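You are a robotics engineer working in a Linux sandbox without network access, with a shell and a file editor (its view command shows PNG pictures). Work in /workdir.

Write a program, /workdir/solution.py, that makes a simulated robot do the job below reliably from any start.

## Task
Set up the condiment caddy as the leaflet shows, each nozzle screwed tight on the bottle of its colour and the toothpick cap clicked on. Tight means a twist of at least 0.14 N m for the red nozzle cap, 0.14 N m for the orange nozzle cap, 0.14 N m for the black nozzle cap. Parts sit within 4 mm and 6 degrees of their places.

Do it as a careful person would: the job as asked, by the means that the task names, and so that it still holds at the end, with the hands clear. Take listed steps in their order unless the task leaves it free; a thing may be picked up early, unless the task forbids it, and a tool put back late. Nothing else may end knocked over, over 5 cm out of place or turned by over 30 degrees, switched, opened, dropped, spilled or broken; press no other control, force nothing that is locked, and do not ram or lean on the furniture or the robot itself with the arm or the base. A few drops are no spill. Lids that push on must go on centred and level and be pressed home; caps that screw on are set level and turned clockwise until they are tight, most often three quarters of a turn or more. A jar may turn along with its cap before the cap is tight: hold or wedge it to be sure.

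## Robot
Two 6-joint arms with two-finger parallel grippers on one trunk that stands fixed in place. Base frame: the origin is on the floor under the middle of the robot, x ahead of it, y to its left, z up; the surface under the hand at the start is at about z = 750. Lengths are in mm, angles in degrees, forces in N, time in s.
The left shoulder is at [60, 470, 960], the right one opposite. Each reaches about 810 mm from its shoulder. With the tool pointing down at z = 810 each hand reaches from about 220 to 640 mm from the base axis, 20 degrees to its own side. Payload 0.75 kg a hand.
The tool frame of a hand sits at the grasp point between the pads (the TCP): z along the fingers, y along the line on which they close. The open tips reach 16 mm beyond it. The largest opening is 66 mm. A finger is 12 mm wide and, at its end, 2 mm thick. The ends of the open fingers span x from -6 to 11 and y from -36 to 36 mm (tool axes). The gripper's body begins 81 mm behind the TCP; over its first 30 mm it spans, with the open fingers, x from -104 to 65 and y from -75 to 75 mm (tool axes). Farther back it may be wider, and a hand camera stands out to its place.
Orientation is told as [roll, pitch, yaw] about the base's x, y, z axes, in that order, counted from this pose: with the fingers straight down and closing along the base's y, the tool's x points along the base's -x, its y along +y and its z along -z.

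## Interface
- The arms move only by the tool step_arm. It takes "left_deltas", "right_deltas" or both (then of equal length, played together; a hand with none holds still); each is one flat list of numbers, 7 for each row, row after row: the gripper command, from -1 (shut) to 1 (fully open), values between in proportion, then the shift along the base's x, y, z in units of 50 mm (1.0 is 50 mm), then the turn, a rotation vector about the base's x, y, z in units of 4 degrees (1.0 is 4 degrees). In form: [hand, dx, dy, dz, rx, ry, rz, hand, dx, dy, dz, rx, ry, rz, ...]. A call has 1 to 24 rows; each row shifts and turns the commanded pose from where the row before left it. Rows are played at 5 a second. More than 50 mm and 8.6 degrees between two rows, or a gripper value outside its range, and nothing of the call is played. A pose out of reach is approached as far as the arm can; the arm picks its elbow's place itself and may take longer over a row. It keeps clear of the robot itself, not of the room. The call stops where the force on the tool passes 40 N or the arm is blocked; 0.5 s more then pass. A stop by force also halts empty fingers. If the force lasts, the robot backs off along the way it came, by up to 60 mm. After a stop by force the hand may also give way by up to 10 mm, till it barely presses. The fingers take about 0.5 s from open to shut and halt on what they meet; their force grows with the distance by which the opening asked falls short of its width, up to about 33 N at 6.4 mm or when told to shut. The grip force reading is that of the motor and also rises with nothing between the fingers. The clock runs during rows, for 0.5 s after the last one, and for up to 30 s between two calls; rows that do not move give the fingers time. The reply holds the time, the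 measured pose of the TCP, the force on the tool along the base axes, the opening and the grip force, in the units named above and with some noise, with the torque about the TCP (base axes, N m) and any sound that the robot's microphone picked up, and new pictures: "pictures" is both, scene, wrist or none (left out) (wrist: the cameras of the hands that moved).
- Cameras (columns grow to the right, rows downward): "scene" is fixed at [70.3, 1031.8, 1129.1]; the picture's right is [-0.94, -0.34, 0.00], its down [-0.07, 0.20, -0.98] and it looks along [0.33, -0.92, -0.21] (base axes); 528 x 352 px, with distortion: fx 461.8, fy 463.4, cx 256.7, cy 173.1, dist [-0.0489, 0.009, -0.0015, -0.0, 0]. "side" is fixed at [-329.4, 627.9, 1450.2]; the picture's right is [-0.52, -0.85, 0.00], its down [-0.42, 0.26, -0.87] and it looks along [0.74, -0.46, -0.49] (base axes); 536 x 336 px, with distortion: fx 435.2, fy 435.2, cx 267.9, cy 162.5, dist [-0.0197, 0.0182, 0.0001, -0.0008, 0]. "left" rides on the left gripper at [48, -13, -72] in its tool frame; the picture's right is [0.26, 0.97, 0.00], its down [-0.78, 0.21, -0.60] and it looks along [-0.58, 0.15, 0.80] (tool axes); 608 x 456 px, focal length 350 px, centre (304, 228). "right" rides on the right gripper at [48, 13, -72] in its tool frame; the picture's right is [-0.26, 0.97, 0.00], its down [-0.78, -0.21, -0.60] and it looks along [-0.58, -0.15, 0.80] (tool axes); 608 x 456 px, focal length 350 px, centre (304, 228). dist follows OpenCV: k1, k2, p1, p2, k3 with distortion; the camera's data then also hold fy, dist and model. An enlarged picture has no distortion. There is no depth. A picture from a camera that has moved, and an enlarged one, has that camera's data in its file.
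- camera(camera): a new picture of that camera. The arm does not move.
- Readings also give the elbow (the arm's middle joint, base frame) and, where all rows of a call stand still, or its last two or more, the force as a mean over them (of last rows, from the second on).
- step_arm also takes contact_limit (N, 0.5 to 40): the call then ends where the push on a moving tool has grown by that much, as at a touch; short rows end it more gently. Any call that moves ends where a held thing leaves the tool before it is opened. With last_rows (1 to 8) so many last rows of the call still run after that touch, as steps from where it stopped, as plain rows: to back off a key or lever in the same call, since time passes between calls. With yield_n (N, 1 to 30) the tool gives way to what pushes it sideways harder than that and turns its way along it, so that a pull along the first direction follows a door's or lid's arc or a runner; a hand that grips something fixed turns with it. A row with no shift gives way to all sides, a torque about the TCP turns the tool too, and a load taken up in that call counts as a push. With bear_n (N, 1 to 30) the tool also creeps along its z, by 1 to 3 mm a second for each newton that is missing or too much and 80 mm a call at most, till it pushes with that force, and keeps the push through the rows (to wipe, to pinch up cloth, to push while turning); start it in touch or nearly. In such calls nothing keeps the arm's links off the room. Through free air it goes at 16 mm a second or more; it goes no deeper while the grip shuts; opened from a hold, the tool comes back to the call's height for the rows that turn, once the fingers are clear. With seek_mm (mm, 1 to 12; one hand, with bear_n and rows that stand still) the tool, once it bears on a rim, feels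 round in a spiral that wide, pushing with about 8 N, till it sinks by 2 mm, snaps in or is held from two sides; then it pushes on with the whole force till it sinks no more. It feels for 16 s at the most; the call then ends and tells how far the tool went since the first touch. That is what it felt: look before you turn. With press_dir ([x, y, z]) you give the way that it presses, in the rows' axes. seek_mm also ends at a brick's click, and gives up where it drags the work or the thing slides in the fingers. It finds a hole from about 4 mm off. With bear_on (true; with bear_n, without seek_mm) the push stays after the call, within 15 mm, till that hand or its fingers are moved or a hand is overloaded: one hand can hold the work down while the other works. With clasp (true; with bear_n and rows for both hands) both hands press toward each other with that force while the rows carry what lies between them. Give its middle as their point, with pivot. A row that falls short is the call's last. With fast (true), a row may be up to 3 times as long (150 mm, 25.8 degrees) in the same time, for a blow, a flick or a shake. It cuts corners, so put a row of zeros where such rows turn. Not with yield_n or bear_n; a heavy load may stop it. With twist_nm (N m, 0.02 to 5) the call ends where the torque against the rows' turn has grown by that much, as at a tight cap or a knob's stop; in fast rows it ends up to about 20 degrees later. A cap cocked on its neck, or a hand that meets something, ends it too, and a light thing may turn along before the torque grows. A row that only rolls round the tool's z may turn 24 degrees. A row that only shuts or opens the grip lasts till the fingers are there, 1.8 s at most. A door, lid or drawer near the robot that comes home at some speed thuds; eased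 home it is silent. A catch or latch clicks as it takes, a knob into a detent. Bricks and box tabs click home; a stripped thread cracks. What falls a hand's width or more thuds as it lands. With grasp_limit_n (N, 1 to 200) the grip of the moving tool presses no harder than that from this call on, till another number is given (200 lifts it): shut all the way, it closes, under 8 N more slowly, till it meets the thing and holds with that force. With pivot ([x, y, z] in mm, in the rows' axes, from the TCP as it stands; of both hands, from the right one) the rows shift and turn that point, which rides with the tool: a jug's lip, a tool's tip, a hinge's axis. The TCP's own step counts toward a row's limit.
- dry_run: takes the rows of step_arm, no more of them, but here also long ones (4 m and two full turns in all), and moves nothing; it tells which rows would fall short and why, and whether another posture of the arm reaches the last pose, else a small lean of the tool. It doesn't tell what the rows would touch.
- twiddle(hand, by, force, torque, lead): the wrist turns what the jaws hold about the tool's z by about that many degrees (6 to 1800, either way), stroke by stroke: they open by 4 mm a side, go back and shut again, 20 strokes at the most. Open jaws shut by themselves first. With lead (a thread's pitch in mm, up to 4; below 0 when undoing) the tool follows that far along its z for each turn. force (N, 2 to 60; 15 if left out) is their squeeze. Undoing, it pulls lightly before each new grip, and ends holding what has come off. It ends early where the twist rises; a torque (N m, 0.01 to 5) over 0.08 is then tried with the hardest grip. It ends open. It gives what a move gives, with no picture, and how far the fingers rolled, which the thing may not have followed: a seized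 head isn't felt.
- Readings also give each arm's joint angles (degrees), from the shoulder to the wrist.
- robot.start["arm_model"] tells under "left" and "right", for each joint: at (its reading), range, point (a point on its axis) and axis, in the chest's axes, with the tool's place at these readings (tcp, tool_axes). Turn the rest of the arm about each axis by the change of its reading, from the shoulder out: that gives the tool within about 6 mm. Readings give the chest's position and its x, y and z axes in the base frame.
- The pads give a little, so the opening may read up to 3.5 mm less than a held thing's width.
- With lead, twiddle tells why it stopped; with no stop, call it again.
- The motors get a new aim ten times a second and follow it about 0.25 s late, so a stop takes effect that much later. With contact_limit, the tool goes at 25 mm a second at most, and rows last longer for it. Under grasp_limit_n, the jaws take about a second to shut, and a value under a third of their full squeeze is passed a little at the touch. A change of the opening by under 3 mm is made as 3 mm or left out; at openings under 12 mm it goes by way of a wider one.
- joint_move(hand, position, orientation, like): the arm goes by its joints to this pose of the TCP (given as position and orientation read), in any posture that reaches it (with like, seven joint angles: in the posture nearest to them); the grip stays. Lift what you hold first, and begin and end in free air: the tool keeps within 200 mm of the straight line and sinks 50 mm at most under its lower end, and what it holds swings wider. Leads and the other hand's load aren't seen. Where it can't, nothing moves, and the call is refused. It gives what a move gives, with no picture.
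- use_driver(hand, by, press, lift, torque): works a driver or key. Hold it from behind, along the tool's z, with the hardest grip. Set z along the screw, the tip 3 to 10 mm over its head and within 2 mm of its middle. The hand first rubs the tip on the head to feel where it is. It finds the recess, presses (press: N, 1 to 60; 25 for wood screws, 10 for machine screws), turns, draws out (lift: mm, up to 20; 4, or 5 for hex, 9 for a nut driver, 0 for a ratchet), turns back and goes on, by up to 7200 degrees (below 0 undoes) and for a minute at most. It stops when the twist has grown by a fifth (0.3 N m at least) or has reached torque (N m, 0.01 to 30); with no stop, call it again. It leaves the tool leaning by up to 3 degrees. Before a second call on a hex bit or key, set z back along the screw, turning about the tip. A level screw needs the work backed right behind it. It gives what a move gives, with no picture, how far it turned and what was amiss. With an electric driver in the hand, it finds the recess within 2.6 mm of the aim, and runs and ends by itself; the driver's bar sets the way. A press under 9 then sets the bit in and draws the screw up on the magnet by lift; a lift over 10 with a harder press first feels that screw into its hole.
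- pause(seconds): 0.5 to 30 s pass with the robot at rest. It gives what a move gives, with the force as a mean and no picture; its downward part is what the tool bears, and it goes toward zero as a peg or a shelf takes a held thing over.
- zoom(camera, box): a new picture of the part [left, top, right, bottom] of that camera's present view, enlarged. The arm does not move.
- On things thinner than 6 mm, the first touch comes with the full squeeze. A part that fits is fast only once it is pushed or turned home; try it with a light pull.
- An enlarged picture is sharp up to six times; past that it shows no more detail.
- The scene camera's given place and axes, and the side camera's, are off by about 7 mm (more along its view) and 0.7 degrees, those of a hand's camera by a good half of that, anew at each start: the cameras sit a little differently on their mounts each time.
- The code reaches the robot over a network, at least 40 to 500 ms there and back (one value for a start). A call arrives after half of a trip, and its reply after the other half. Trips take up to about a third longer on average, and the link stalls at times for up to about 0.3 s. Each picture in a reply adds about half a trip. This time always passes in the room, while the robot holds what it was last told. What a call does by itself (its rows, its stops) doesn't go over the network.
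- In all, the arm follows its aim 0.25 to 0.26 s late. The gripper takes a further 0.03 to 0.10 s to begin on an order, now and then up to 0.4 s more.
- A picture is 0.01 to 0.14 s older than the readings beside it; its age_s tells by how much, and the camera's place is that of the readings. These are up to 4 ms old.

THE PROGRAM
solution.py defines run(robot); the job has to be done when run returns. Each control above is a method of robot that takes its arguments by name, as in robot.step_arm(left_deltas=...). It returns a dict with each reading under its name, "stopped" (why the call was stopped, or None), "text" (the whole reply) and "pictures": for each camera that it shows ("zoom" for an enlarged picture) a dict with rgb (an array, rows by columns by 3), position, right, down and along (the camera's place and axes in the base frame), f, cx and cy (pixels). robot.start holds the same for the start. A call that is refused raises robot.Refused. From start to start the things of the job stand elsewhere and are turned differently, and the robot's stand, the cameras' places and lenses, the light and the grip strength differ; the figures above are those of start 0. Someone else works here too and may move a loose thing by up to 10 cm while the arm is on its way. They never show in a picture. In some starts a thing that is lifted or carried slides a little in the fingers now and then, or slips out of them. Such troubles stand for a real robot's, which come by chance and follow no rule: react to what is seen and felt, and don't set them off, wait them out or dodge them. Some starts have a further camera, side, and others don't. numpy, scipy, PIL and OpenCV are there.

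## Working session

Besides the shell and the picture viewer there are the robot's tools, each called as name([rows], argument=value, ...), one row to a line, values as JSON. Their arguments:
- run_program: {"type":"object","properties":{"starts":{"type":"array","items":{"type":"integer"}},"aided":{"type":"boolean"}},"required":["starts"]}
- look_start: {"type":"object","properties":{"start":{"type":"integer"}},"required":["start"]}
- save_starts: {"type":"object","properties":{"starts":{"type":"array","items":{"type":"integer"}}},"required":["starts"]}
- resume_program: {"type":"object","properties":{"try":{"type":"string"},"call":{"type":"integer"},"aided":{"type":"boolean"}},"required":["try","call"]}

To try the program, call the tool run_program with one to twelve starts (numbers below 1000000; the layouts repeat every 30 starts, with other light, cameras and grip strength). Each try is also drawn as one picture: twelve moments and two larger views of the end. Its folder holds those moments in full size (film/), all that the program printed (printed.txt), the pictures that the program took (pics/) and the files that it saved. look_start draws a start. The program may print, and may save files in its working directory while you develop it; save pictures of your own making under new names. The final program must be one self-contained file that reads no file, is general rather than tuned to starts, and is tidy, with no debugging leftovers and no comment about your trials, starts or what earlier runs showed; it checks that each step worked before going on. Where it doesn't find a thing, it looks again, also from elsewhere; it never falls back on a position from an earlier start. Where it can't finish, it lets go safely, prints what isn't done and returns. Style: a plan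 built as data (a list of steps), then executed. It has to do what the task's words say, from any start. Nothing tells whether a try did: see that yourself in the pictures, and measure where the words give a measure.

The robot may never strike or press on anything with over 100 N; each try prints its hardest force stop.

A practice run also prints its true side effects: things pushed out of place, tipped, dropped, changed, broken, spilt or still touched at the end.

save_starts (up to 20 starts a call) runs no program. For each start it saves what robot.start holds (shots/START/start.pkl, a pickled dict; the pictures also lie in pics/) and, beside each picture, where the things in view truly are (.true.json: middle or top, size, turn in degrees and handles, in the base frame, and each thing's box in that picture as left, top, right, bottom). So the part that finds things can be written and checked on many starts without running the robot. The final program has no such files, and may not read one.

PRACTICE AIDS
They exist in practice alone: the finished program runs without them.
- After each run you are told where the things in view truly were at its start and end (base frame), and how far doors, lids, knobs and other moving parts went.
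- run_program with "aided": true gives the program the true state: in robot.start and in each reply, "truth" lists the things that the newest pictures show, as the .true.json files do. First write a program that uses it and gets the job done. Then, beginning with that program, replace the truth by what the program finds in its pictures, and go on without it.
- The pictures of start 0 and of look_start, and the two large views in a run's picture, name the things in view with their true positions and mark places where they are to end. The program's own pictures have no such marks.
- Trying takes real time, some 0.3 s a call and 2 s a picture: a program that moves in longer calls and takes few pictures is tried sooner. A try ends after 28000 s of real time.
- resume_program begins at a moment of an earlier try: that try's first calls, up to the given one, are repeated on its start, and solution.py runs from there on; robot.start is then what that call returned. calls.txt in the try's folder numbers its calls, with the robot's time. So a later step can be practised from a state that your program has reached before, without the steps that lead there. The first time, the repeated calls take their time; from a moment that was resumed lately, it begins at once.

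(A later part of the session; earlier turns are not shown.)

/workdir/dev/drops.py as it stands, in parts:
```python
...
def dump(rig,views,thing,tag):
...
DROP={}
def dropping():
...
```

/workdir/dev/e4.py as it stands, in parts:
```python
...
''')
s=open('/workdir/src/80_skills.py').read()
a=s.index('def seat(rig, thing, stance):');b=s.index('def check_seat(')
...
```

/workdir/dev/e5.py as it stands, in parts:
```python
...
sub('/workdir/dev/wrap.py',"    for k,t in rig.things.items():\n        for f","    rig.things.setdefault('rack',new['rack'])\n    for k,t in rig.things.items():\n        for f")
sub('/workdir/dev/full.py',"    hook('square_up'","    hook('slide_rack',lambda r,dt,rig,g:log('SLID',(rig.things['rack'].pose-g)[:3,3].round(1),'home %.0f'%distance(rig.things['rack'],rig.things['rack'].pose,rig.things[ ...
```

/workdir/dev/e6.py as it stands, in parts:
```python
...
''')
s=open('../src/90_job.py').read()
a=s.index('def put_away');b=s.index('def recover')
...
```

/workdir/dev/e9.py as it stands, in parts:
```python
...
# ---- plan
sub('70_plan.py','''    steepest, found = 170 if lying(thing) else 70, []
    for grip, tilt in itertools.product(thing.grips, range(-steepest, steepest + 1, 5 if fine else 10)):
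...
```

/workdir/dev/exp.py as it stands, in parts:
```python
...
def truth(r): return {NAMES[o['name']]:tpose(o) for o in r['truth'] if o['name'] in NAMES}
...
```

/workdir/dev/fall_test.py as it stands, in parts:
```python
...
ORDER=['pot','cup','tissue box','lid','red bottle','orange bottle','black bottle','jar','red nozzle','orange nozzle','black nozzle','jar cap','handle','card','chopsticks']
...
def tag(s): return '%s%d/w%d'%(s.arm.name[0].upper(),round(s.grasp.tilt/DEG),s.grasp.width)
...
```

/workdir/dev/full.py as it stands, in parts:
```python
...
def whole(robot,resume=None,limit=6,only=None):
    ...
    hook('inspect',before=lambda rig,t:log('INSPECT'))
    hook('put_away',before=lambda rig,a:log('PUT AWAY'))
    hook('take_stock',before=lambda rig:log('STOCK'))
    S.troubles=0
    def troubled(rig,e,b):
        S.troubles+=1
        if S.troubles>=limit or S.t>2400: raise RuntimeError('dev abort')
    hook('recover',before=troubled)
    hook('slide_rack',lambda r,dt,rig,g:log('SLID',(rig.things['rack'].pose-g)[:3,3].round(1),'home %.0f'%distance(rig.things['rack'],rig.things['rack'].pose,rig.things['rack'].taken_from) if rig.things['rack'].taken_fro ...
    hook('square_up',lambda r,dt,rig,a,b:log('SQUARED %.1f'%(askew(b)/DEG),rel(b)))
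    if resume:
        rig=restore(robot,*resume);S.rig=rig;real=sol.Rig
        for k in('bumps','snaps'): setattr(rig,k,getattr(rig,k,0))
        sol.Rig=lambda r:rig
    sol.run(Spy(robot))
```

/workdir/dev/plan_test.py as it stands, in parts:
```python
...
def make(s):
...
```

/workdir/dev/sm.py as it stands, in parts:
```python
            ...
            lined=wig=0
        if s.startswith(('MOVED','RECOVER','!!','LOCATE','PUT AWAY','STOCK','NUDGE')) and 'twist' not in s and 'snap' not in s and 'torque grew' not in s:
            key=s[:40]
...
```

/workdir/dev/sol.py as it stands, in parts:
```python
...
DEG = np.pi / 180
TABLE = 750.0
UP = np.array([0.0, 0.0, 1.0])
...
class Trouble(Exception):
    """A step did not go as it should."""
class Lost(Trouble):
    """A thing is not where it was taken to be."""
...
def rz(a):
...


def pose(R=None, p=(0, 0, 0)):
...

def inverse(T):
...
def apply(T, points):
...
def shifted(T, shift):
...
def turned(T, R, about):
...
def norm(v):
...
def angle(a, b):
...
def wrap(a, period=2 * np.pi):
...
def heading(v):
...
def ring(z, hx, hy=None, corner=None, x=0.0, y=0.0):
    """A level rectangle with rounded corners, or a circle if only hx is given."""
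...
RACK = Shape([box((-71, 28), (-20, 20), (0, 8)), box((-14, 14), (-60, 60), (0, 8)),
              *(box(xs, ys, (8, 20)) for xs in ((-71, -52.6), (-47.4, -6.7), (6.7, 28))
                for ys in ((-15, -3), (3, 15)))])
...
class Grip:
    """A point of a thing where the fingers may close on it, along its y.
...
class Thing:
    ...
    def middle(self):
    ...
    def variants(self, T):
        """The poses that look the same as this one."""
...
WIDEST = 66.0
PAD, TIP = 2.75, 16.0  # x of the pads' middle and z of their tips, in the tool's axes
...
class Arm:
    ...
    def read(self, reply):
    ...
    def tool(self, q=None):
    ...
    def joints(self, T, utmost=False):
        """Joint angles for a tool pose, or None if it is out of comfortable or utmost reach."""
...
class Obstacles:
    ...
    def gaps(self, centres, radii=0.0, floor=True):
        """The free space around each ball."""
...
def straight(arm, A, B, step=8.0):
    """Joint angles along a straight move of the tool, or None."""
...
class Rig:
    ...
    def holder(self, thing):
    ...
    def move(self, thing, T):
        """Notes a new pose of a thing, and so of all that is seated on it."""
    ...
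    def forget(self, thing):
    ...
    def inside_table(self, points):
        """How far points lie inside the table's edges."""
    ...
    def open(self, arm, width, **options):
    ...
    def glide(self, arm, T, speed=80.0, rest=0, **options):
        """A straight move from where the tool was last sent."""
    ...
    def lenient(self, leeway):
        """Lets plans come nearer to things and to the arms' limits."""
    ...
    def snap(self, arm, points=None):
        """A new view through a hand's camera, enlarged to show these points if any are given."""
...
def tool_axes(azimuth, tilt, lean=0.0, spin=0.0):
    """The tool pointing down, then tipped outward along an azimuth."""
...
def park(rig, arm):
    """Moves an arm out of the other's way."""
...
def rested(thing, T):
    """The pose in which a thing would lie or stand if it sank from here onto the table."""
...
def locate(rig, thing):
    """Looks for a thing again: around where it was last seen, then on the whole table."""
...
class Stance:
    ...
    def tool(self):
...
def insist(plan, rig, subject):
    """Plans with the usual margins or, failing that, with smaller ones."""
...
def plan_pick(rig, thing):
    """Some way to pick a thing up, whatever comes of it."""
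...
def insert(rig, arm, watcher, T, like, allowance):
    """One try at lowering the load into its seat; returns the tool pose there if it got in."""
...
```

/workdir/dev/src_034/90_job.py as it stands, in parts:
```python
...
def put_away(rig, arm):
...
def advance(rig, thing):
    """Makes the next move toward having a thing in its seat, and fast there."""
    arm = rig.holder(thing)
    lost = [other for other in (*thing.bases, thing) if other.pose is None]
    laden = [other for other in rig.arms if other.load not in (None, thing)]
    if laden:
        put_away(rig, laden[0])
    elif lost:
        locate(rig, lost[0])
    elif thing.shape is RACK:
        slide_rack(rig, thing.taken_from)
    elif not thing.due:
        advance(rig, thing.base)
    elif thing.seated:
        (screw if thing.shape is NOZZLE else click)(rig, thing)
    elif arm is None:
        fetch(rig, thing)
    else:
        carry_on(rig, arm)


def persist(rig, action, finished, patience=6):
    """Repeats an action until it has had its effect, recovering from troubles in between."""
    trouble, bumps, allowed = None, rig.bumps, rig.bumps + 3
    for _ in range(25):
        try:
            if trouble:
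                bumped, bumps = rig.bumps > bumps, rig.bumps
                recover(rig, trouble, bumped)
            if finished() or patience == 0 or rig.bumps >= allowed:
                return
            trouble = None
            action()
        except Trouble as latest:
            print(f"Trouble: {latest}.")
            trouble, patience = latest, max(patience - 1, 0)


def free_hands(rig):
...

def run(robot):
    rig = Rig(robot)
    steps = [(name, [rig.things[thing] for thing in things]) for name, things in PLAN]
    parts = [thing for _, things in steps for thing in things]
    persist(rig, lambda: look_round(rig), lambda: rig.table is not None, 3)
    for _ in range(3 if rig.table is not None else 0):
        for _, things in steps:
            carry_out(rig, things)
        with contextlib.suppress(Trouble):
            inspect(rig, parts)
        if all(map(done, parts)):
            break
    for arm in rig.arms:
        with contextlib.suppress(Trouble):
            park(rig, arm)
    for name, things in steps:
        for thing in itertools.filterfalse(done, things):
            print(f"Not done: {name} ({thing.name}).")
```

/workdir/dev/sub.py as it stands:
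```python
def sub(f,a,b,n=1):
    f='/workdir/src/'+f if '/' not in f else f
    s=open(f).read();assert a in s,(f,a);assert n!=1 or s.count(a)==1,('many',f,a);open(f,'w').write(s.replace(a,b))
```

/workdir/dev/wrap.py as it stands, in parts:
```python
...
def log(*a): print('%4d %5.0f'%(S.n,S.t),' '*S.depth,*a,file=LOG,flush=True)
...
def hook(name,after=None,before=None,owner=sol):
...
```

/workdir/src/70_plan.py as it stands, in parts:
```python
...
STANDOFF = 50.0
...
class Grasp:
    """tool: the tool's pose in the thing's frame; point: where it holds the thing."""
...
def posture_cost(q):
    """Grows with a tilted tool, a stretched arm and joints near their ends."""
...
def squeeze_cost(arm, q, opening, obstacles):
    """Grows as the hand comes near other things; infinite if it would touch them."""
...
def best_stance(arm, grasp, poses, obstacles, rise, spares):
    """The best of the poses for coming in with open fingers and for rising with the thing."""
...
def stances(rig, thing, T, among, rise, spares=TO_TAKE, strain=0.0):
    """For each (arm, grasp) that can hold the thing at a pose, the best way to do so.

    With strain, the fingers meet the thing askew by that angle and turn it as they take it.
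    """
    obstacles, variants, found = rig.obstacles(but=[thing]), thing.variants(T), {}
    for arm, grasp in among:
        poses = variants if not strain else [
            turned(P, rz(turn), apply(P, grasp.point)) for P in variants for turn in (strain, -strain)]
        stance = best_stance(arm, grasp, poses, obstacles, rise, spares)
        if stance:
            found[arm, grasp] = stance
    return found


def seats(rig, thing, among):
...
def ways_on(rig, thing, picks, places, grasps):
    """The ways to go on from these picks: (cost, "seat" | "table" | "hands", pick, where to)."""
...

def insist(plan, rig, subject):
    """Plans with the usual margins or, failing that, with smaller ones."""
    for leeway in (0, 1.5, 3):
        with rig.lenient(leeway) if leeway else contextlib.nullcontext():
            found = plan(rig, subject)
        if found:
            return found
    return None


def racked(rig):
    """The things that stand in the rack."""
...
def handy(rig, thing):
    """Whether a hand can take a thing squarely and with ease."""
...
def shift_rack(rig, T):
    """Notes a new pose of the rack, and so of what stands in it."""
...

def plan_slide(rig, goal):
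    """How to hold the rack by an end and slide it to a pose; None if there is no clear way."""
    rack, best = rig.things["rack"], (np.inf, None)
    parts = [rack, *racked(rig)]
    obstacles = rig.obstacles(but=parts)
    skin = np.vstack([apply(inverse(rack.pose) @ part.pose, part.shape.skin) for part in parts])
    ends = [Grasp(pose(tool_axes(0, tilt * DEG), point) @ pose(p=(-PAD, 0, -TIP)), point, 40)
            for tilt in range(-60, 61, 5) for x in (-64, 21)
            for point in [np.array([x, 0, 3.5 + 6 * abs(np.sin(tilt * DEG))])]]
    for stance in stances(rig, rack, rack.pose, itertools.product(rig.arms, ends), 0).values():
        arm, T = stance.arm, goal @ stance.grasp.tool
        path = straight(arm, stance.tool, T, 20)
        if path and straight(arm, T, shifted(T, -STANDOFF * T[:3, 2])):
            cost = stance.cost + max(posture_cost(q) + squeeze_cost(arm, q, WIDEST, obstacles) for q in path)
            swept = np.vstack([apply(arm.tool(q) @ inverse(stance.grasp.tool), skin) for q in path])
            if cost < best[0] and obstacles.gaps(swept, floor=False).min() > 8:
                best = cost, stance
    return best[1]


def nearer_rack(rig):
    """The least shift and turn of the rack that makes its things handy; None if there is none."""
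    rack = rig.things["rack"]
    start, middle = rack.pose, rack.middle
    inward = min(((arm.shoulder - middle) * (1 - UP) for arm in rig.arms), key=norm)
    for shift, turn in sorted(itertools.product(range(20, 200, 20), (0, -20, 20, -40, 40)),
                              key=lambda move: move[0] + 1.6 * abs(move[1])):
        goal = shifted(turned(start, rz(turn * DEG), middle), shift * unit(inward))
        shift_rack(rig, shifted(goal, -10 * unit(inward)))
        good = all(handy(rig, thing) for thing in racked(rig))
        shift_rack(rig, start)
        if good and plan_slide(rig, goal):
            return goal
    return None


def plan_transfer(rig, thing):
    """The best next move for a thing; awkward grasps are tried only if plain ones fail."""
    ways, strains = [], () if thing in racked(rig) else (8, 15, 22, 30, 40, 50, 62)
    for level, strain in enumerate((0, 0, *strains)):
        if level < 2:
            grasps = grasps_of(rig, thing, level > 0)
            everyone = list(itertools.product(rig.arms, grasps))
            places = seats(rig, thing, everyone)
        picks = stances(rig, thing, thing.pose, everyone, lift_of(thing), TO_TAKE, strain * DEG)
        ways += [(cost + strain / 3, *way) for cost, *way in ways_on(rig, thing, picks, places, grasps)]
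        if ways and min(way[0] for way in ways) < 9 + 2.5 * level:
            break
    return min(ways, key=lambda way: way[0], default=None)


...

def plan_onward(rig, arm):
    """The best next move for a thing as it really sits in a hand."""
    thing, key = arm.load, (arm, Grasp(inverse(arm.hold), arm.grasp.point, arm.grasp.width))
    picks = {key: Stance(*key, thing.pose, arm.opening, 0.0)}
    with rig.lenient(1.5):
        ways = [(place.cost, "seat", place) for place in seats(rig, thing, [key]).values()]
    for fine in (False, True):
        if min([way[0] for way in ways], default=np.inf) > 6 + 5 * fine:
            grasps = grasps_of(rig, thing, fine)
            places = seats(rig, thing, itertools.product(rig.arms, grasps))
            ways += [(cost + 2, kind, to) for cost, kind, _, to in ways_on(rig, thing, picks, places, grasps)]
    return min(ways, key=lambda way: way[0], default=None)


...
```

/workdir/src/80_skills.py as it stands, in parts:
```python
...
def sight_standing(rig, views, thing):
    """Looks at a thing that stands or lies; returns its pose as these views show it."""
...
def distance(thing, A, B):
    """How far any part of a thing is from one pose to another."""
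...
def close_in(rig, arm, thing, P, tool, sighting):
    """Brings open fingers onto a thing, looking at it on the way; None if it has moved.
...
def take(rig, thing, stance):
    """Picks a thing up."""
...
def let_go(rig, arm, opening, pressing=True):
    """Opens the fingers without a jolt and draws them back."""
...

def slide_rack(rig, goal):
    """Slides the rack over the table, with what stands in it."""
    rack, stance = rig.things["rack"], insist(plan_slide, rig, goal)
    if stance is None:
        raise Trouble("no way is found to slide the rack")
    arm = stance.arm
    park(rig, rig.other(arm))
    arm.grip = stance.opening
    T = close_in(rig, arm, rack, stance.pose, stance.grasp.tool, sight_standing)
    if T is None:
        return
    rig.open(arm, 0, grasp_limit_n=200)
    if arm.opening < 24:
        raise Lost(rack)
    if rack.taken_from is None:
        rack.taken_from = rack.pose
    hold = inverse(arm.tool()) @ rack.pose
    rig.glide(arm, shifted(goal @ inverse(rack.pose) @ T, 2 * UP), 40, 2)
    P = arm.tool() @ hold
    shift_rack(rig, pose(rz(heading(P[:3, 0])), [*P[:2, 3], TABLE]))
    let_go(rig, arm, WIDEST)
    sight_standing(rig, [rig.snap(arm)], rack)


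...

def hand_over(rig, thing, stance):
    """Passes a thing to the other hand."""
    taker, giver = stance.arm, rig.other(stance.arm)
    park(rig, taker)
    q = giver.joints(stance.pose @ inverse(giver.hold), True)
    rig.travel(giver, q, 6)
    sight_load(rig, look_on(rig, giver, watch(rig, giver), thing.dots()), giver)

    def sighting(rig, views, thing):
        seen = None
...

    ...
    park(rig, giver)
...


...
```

```bash
cd /workdir/dev; cat > h2.py <<'EOF'
from fall_test import *
rig=make(0);t=rig.things['black nozzle'];print(t.pose.round(2),rig.things['caddy'].pose[:2,3],heading(rig.things['caddy'].pose[:3,0])/DEG)
t0=time.time();s=insist(plan_pick,rig,t);print(s and st(s) if 0 else s and (tag(s),s.cost),time.time()-t0)
for g in (Grip(9.5,34,bite=8),Grip(13,34,bite=8),Grip(13,34,bite=4),Grip(26,10,bite=8),Grip(32,9,bite=8),Grip(38,7.5,bite=6)):
    t.grips=[g];t0=time.time();s=insist(plan_pick,rig,t);print(g,s and (tag(s),s.cost,angle(s.pose[:3,2],t.pose[:3,2])/DEG,angle(s.tool[:3,2],-UP)/DEG),time.time()-t0,flush=True)
EOF
OMP_NUM_THREADS=1 python3 h2.py; python3 - <<'EOF'
import cv2
a=cv2.imread('/workdir/start0/pics/000_side.png');b=cv2.imread('/workdir/start0/pics/000_right.png')
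import numpy as np
h=456;a=cv2.resize(a,None,fx=h/a.shape[0],fy=h/a.shape[0]);cv2.imwrite('/workdir/dev/t.png',np.hstack([a,b]))
EOF
```

```text
[[ -0.39   0.44   0.81 652.23]
 [  0.19   0.9   -0.39 -40.33]
 [ -0.9    0.    -0.44 771.64]
 [  0.     0.     0.     1.  ]] [ 494. -158.] -91.0
None 2.6722605228424072
Grip(z=9.5, width=34, x=0.0, bite=8, turn=(0, 0, 0), cost=0.0) None 3.101278781890869
Grip(z=13, width=34, x=0.0, bite=8, turn=(0, 0, 0), cost=0.0) None 1.9368069171905518
Grip(z=13, width=34, x=0.0, bite=4, turn=(0, 0, 0), cost=0.0) None 2.5740489959716797
Grip(z=26, width=10, x=0.0, bite=8, turn=(0, 0, 0), cost=0.0) None 1.8886747360229492
Grip(z=32, width=9, x=0.0, bite=8, turn=(0, 0, 0), cost=0.0) None 2.1118335723876953
Grip(z=38, width=7.5, x=0.0, bite=6, turn=(0, 0, 0), cost=0.0) None 1.7982087135314941
```

View /workdir/dev/t.png

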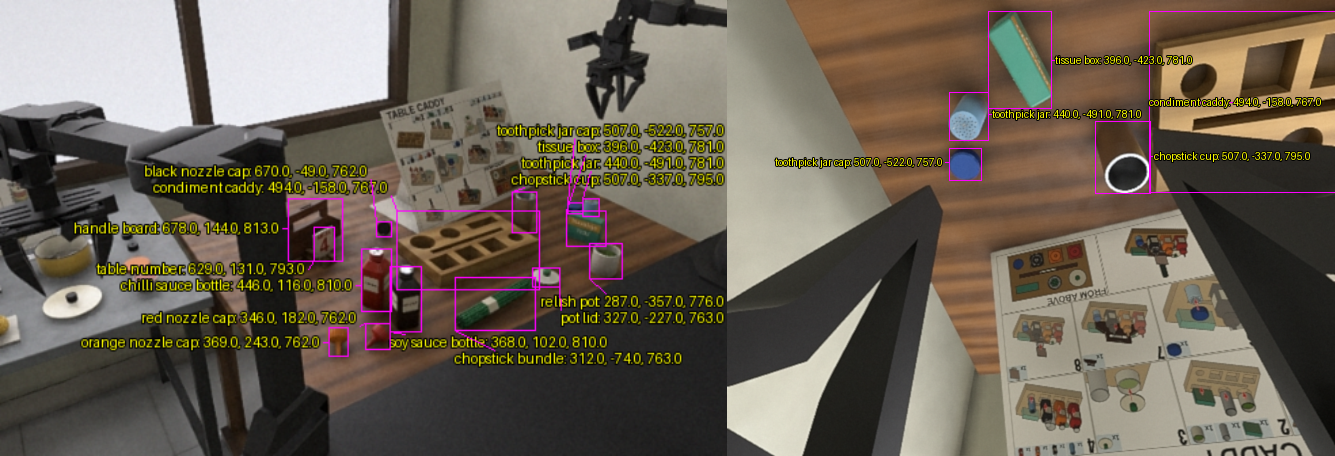

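```bash
cd /workdir/dev; cat > e10.py <<'EOF'
from sub import sub
s=open('/workdir/src/70_plan.py').read()
a=s.index('def plan_slide(');b=s.index('def nearer_rack(')
s=s[:a]+'''def slide_grasps(rig, thing):
    """How each hand may hold a thing to slide it: the rack by an end, anything else anyhow."""
    if thing.shape is RACK:
        return itertools.product(rig.arms, [
            Grasp(pose(tool_axes(0, tilt * DEG), point) @ pose(p=(-PAD, 0, -TIP)), point, 40)
            for tilt in range(-60, 61, 5) for x in (-64, 21)
            for point in [np.array([x, 0, 3.5 + 6 * abs(np.sin(tilt * DEG))])]])
    frame, point = thing.variants(thing.pose)[0], thing.grips[0].z * UP
    return [(arm, Grasp(inverse(frame) @ pose(axes, apply(frame, point) + rise * UP)
                        @ pose(p=(-PAD, 0, 4 - TIP)), point, 52, rise / 4))
            for arm, turn, tilt, rise in itertools.product(rig.arms, (-20, 0, 20), range(30, 66, 5), (0, 4, 8))
            for axes in [tool_axes(heading(thing.middle - arm.shoulder) + turn * DEG, tilt * DEG)]]


def plan_slide(rig, thing, goals):
    """The first of these poses to which a thing can be slid, and how to hold it; else None."""
    parts = [thing, *racked(rig) * (thing.shape is RACK)]
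    obstacles = rig.obstacles(but=parts)
    skin = np.vstack([apply(part.pose, part.shape.skin) for part in parts])
    holds = stances(rig, thing, thing.pose, slide_grasps(rig, thing), 0).values()
    for goal in goals:
        best = (np.inf, None)
        for stance in holds:
            arm, T = stance.arm, goal @ inverse(thing.pose) @ stance.tool
            path = straight(arm, stance.tool, T, 20)
            if path and straight(arm, T, shifted(T, -STANDOFF * T[:3, 2])):
                cost = stance.cost + max(posture_cost(q) + squeeze_cost(arm, q, WIDEST, obstacles) for q in path)
                swept = np.vstack([apply(arm.tool(q) @ inverse(stance.tool), skin) for q in path])
                if cost < best[0] and obstacles.gaps(swept, floor=False).min() > 8:
                    best = cost, stance
        if best[1]:
            return goal, best[1]
    return None


def nearer_places(rig, thing):
    """Poses on the table near a thing, those with most room and nearest to an arm first."""
    shifts = np.vstack([ring(0, length)[::2] for length in (40, 80, 120, 160)])
    spots = (thing.middle + shifts) * (1 - UP) + (TABLE + 12) * UP
    room = np.minimum(rig.obstacles(but=[thing]).gaps(spots, floor=False), rig.inside_table(spots))
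    far = np.min([norm((spots - arm.shoulder)[:, :2]) for arm in rig.arms], axis=0)
    return [shifted(thing.pose, shifts[k]) for k in np.argsort(far - np.minimum(room, 80))[:50]]


'''+s[b:]
s=s.replace("if good and plan_slide(rig, goal):","if good and plan_slide(rig, rack, [goal]):")
s=s.replace('''def insist(plan, rig, subject):''','''def insist(plan, rig, *subject):''').replace("found = plan(rig, subject)","found = plan(rig, *subject)")
s=s.replace('''def plan_onward(rig''','''def hemmed_in(rig, thing, earlier):
    """Whether no hand could pick a loose thing up once these others are in their seats."""
    if thing.pose is None or not thing.grips or thing in racked(rig):
        return False
    kept = {other: other.pose for other in earlier if other.grips and other.base.pose is not None}
    for other in kept:
        other.pose = other.goal
    pick = insist(plan_pick, rig, thing)
    for other in kept:
        other.pose = kept[other]
    return pick is None


def plan_onward(rig''')
open('/workdir/src/70_plan.py','w').write(s)
s=open('/workdir/src/80_skills.py').read()
a=s.index('def slide_rack(');b=s.index('def hand_over(')
s=s[:a]+'''def slide(rig, thing, goals):
    """Slides a thing over the table, with what stands in it, to the first of these poses that it can."""
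    goal, stance = insist(plan_slide, rig, thing, goals) or (None, None)
    if stance is None:
        raise Trouble(f"no way is found to move the {thing.name}")
    arm, is_rack = stance.arm, thing.shape is RACK
    park(rig, rig.other(arm))
    arm.grip = stance.opening
    T = close_in(rig, arm, thing, stance.pose, stance.grasp.tool, sight_standing)
    if T is None:
        return
    rig.open(arm, 0, grasp_limit_n=200 if is_rack else 12)
    if arm.opening < (24 if is_rack else 2):
        raise Lost(thing)
    if thing.taken_from is None:
        thing.taken_from = thing.pose
    before = arm.tool()
    rig.glide(arm, shifted(goal @ inverse(thing.pose) @ T, 2 * UP), 40, 2)
    P = arm.tool() @ inverse(before) @ thing.pose
    if is_rack:
        shift_rack(rig, pose(rz(heading(P[:3, 0])), [*P[:2, 3], TABLE]))
    else:
        rig.move(thing, rested(thing, P))
    let_go(rig, arm, WIDEST)
    if is_rack:
        sight_standing(rig, [rig.snap(arm)], thing)
    else:
        rig.forget(thing)
        locate(rig, thing)


def fetch(rig, thing):
    """Picks a thing up, or first draws it, or the rack in which it stands, within better reach."""
    goal = nearer_rack(rig) if thing in racked(rig) and not handy(rig, thing) else None
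    if goal is not None:
        return slide(rig, rig.things["rack"], [goal])
    way = insist(plan_transfer, rig, thing)
    stance = way[2] if way else insist(plan_pick, rig, thing)
    if stance is None:
        return slide(rig, thing, nearer_places(rig, thing))
    take(rig, thing, stance)


'''+s[b:]
open('/workdir/src/80_skills.py','w').write(s)
sub('90_job.py',"slide_rack(rig, thing.taken_from)","slide(rig, thing, [thing.taken_from])")
sub('90_job.py','''def run(robot):''','''def make_ready(rig, parts):
    """Draws out, while there still is room, any thing that the filled caddy would put out of reach."""
    for k, thing in enumerate(parts):
        def draw_out():
            if thing.pose is None:
                return locate(rig, thing)
            slide(rig, thing, nearer_places(rig, thing))

        persist(rig, draw_out, lambda: thing.last_seen is None if thing.pose is None
                else not hemmed_in(rig, thing, parts[:k]), 4)


def run(robot):''')
sub('90_job.py','''    for _ in range(3 if rig.table is not None else 0):
''','''    for _ in range(3 if rig.table is not None else 0):
        make_ready(rig, [thing for thing in parts if not thing.seated])
''')
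sub('70_plan.py',"if thing.pose is None or not thing.grips or thing in racked(rig):","if not thing.grips or thing in racked(rig):")
sub('/workdir/dev/full.py','''    hook('slide_rack',lambda r,dt,rig,g:log('SLID',(rig.things['rack'].pose-g)[:3,3].round(1),'home %.0f'%distance(rig.things['rack'],rig.things['rack'].pose,rig.things['rack'].taken_from) if rig.things['rack'].taken_from is not None else ''),before=lambda rig,g:log('SLIDE',rig.things['rack'].pose[:2,3].round(),g[:2,3].round(),round(wrap(heading(g[:3,0])-heading(rig.things['rack'].pose[:3,0]))/DEG)))''',
'''    hook('slide',lambda r,dt,rig,t,g:log('SLID',t.name,t.pose[:2,3].round(),'home %.0f'%distance(t,t.pose,t.taken_from) if t.taken_from is not None else ''),before=lambda rig,t,g:log('SLIDE',t.name,t.pose[:2,3].round(),g[0][:2,3].round()))''')
EOF
python3 e10.py; ../build.sh; cat > h2.py <<'EOF'
from fall_test import *
for s in range(30):
    rig=make(s);parts=[rig.things[n] for n in ORDER];t0=time.time()
    for o in rig.arms: o.q=o.aim=o.joints(pose(tool_axes(0,0),o.shoulder+[270,-30*o.side,110]))
    for k,t in enumerate(parts):
        if hemmed_in(rig,t,parts[:k]):
            r=insist(plan_slide,rig,t,nearer_places(rig,t));print(s,t.name,r and (r[0][:3,3].round(),tag(r[1]),r[1].cost,r[1].tool[:3,2:].round(2)),time.time()-t0)
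            if r:
                t.pose=r[0];print(hemmed_in(rig,t,parts[:k]),[not hemmed_in(rig,t,parts[:k]) for a in range(12) for t.pose in [turned(r[0],rz(a*.52),apply(r[0],[0,0,9]))]])
EOF
OMP_NUM_THREADS=1 python3 h2.py
```

```text
0 black nozzle (array([ 621., -156.,  772.]), 'R116/w52', np.float64(4.59652029623501), array([[  0.47, 654.65],
       [  0.58, -51.35],
       [ -0.67, 785.3 ]])) 6.873929023742676
False [True, True, True, True, True, True, True, True, True, True, True, True]
```

```bash
cd /workdir/dev; cat > h2.py <<'EOF'
from fall_test import *
def cost(rig,t):
    for l in (0,1.5,3):
        with rig.lenient(l) if l else contextlib.nullcontext():
            p=plan_pick(rig,t)
        if p: return '%.1f%s%s'%(p.cost,'L'*bool(l),'S'*bool(distance(t,p.pose,t.pose)>1))
for s in range(30):
    rig=make(s);parts=[rig.things[n] for n in ORDER];t0=time.time()
    if s==0: rig.things['black nozzle'].pose[:2,3]=621,-156
    for o in rig.arms: o.q=o.aim=o.joints(pose(tool_axes(0,0),o.shoulder+[270,-30*o.side,110]))
    now={t:cost(rig,t) for t in parts if t not in racked(rig)}
    for t in parts:
        if t in now:
            c=cost(rig,t)
            if c is None or c[-1] in 'LS' or float(c)>3: print(s,t.name,now[t],c,t.middle[:2].round())
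        t.pose=t.goal
EOF
OMP_NUM_THREADS=1 python3 h2.py
```

```text
0 black nozzle 1.1 2.2S [ 639. -165.]
5 chopsticks 0.1 1.9S [271. -16.]
10 black bottle 4.9 4.9 [709. -84.]
18 chopsticks 0.4 5.3 [270. -19.]
20 orange bottle 4.2 4.2 [660.  39.]
21 black bottle 3.5 3.5 [731. 320.]
23 chopsticks 1.0 1.9S [ 255. -203.]
28 chopsticks 1.8 2.2S [234. -93.]
```

```bash
cd /workdir/dev; cat > e11.py <<'EOF'
from sub import sub
sub('70_plan.py','''        stance = best_stance(arm, grasp, poses, obstacles, rise, spares)
        if stance:
            found[arm, grasp] = stance''','''        stance = best_stance(arm, grasp, poses, obstacles, rise, spares)
        if stance:
            stance.cost += strain / (3 * DEG)
            found[arm, grasp] = stance''')
sub('70_plan.py',"        ways += [(cost + strain / 3, *way) for cost, *way in ways_on(rig, thing, picks, places, grasps)]\n","        ways += ways_on(rig, thing, picks, places, grasps)\n")
sub('70_plan.py',"    return pick is None\n","    return pick is None or pick.cost > 11\n")
sub('70_plan.py',"Whether no hand could pick a loose thing up once","Whether a hand could hardly pick a loose thing up once")
s=open('/workdir/src/90_job.py').read()
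a=s.index('def make_ready(');b=s.index('def run(')
s=s[:a]+'''def draw_out(rig, thing):
    """Makes the next move toward having a thing in an open place on the table."""
    if rig.holder(thing):
        return put_away(rig, rig.holder(thing))
    if thing.pose is None:
        return locate(rig, thing)
    stance = insist(plan_pick, rig, thing)
    if stance is None:
        return slide(rig, thing, nearer_places(rig, thing))
    take(rig, thing, stance)


def make_ready(rig, parts):
    """Draws out, while there still is room, any thing that the filled caddy would hem in."""
    for k, thing in enumerate(parts):
        def clear():
            return thing.pose is not None and not rig.holder(thing) and not hemmed_in(rig, thing, parts[:k])

        if thing.pose is not None:
            persist(rig, lambda: draw_out(rig, thing), clear, 4, 8)
            free_hands(rig)


'''+s[b:]
s=s.replace("def persist(rig, action, finished, patience=6):","def persist(rig, action, finished, patience=6, most=25):").replace("for _ in range(25):","for _ in range(most):")
open('/workdir/src/90_job.py','w').write(s)
EOF
python3 e11.py; ../build.sh; OMP_NUM_THREADS=1 python3 h2.py; grep -n "for cost, \*way\|ways = \[(picks" ../src/70_plan.py
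```

```text
0 black nozzle 1.1 17.2S [ 639. -165.]
5 chopsticks 0.1 6.9S [271. -16.]
10 black bottle 4.9 4.9 [709. -84.]
18 chopsticks 0.4 5.3 [270. -19.]
20 orange bottle 4.2 4.2 [660.  39.]
21 black bottle 3.5 3.5 [731. 320.]
23 chopsticks 1.0 6.9S [ 255. -203.]
28 chopsticks 1.8 7.2S [234. -93.]
272:    ways = [(picks[key].cost + places[key].cost, "seat", picks[key], places[key])
```

```bash
cd /workdir/dev; python3 - <<'EOF'
from sub import sub
sub('/workdir/dev/full.py',"S.t>2400","S.t>3000")
open('/workdir/dev/drops.py','a').write('''
def watch_search():
    def said(t,T):
        tr=S.truth.get(t.name)
        return 'none' if T is None else '%s tilt %.0f | true %s %s%s'%(apply(T,t.shape.middle*UP).round(),angle(T[:3,2],UP)/DEG,tr and tr['centre'],tr and tr['tilt'],'' if S.age.get(t.name,0)>S.n-30 else ' stale')
    def traced(r,dt,rig,v,t,near,reach,l): S.search=v;log('TRACE',t.name,reach,len(v),'%.2f'%r[0],said(t,r[1]),'%.0fs'%dt)
    hook('trace',traced)
    hook('right_way_round',lambda T,dt,rig,v,t,P:log('FOUND',t.name,'flipped'*(T is not P),said(t,T)))
    f=sol.locate
    def locate(rig,t):
        S.search=None;last=t.last_seen
        try: f(rig,t)
        finally:
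            if S.search:
                p=t.pose;t.pose=None;dump(rig,S.search,t,p);t.pose=p
    sol.locate=locate
def start_number(robot):
    p=np.array(robot.start['left_position']+robot.start['right_position'])
    return min(range(30),key=lambda k:norm(p-np.array((lambda s:s['left_position']+s['right_position'])(pickle.load(open('/workdir/shots/%d/start.pkl'%k,'rb'))))))
def slipping(robot,table,**k):
    s=start_number(robot);rng=np.random.default_rng(s+int(time.time()))
    for n in table.get(s,()): DROP[n]=int(rng.integers(6,17))
    log('DROPS',DROP);dropping();watch_search();whole(robot,**k)
''')
sub('/workdir/dev/sm.py',"'NUDGE'))","'NUDGE','DROPPED','FOUND','SLID'))")
sub('/workdir/dev/sm.py',"n<14","n<22")
EOF
cat > ../solution.py <<'EOF'
import sys;sys.path.insert(0,'/workdir/dev')
from drops import *
T={0:['cup'],2:['red bottle','card'],4:['jar','handle'],5:['pot','black nozzle'],9:['tissue box','jar cap'],10:['lid','card'],14:['black bottle','chopsticks'],17:['cup','handle'],19:['orange bottle','red nozzle'],20:['tissue box','handle'],21:['jar','card'],22:['pot','red bottle']}
@guarded
def run(robot): slipping(robot,T,limit=11)
EOF
python3 -m pyflakes sol.py 2>/dev/null | head
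```

```text
(no output)
```

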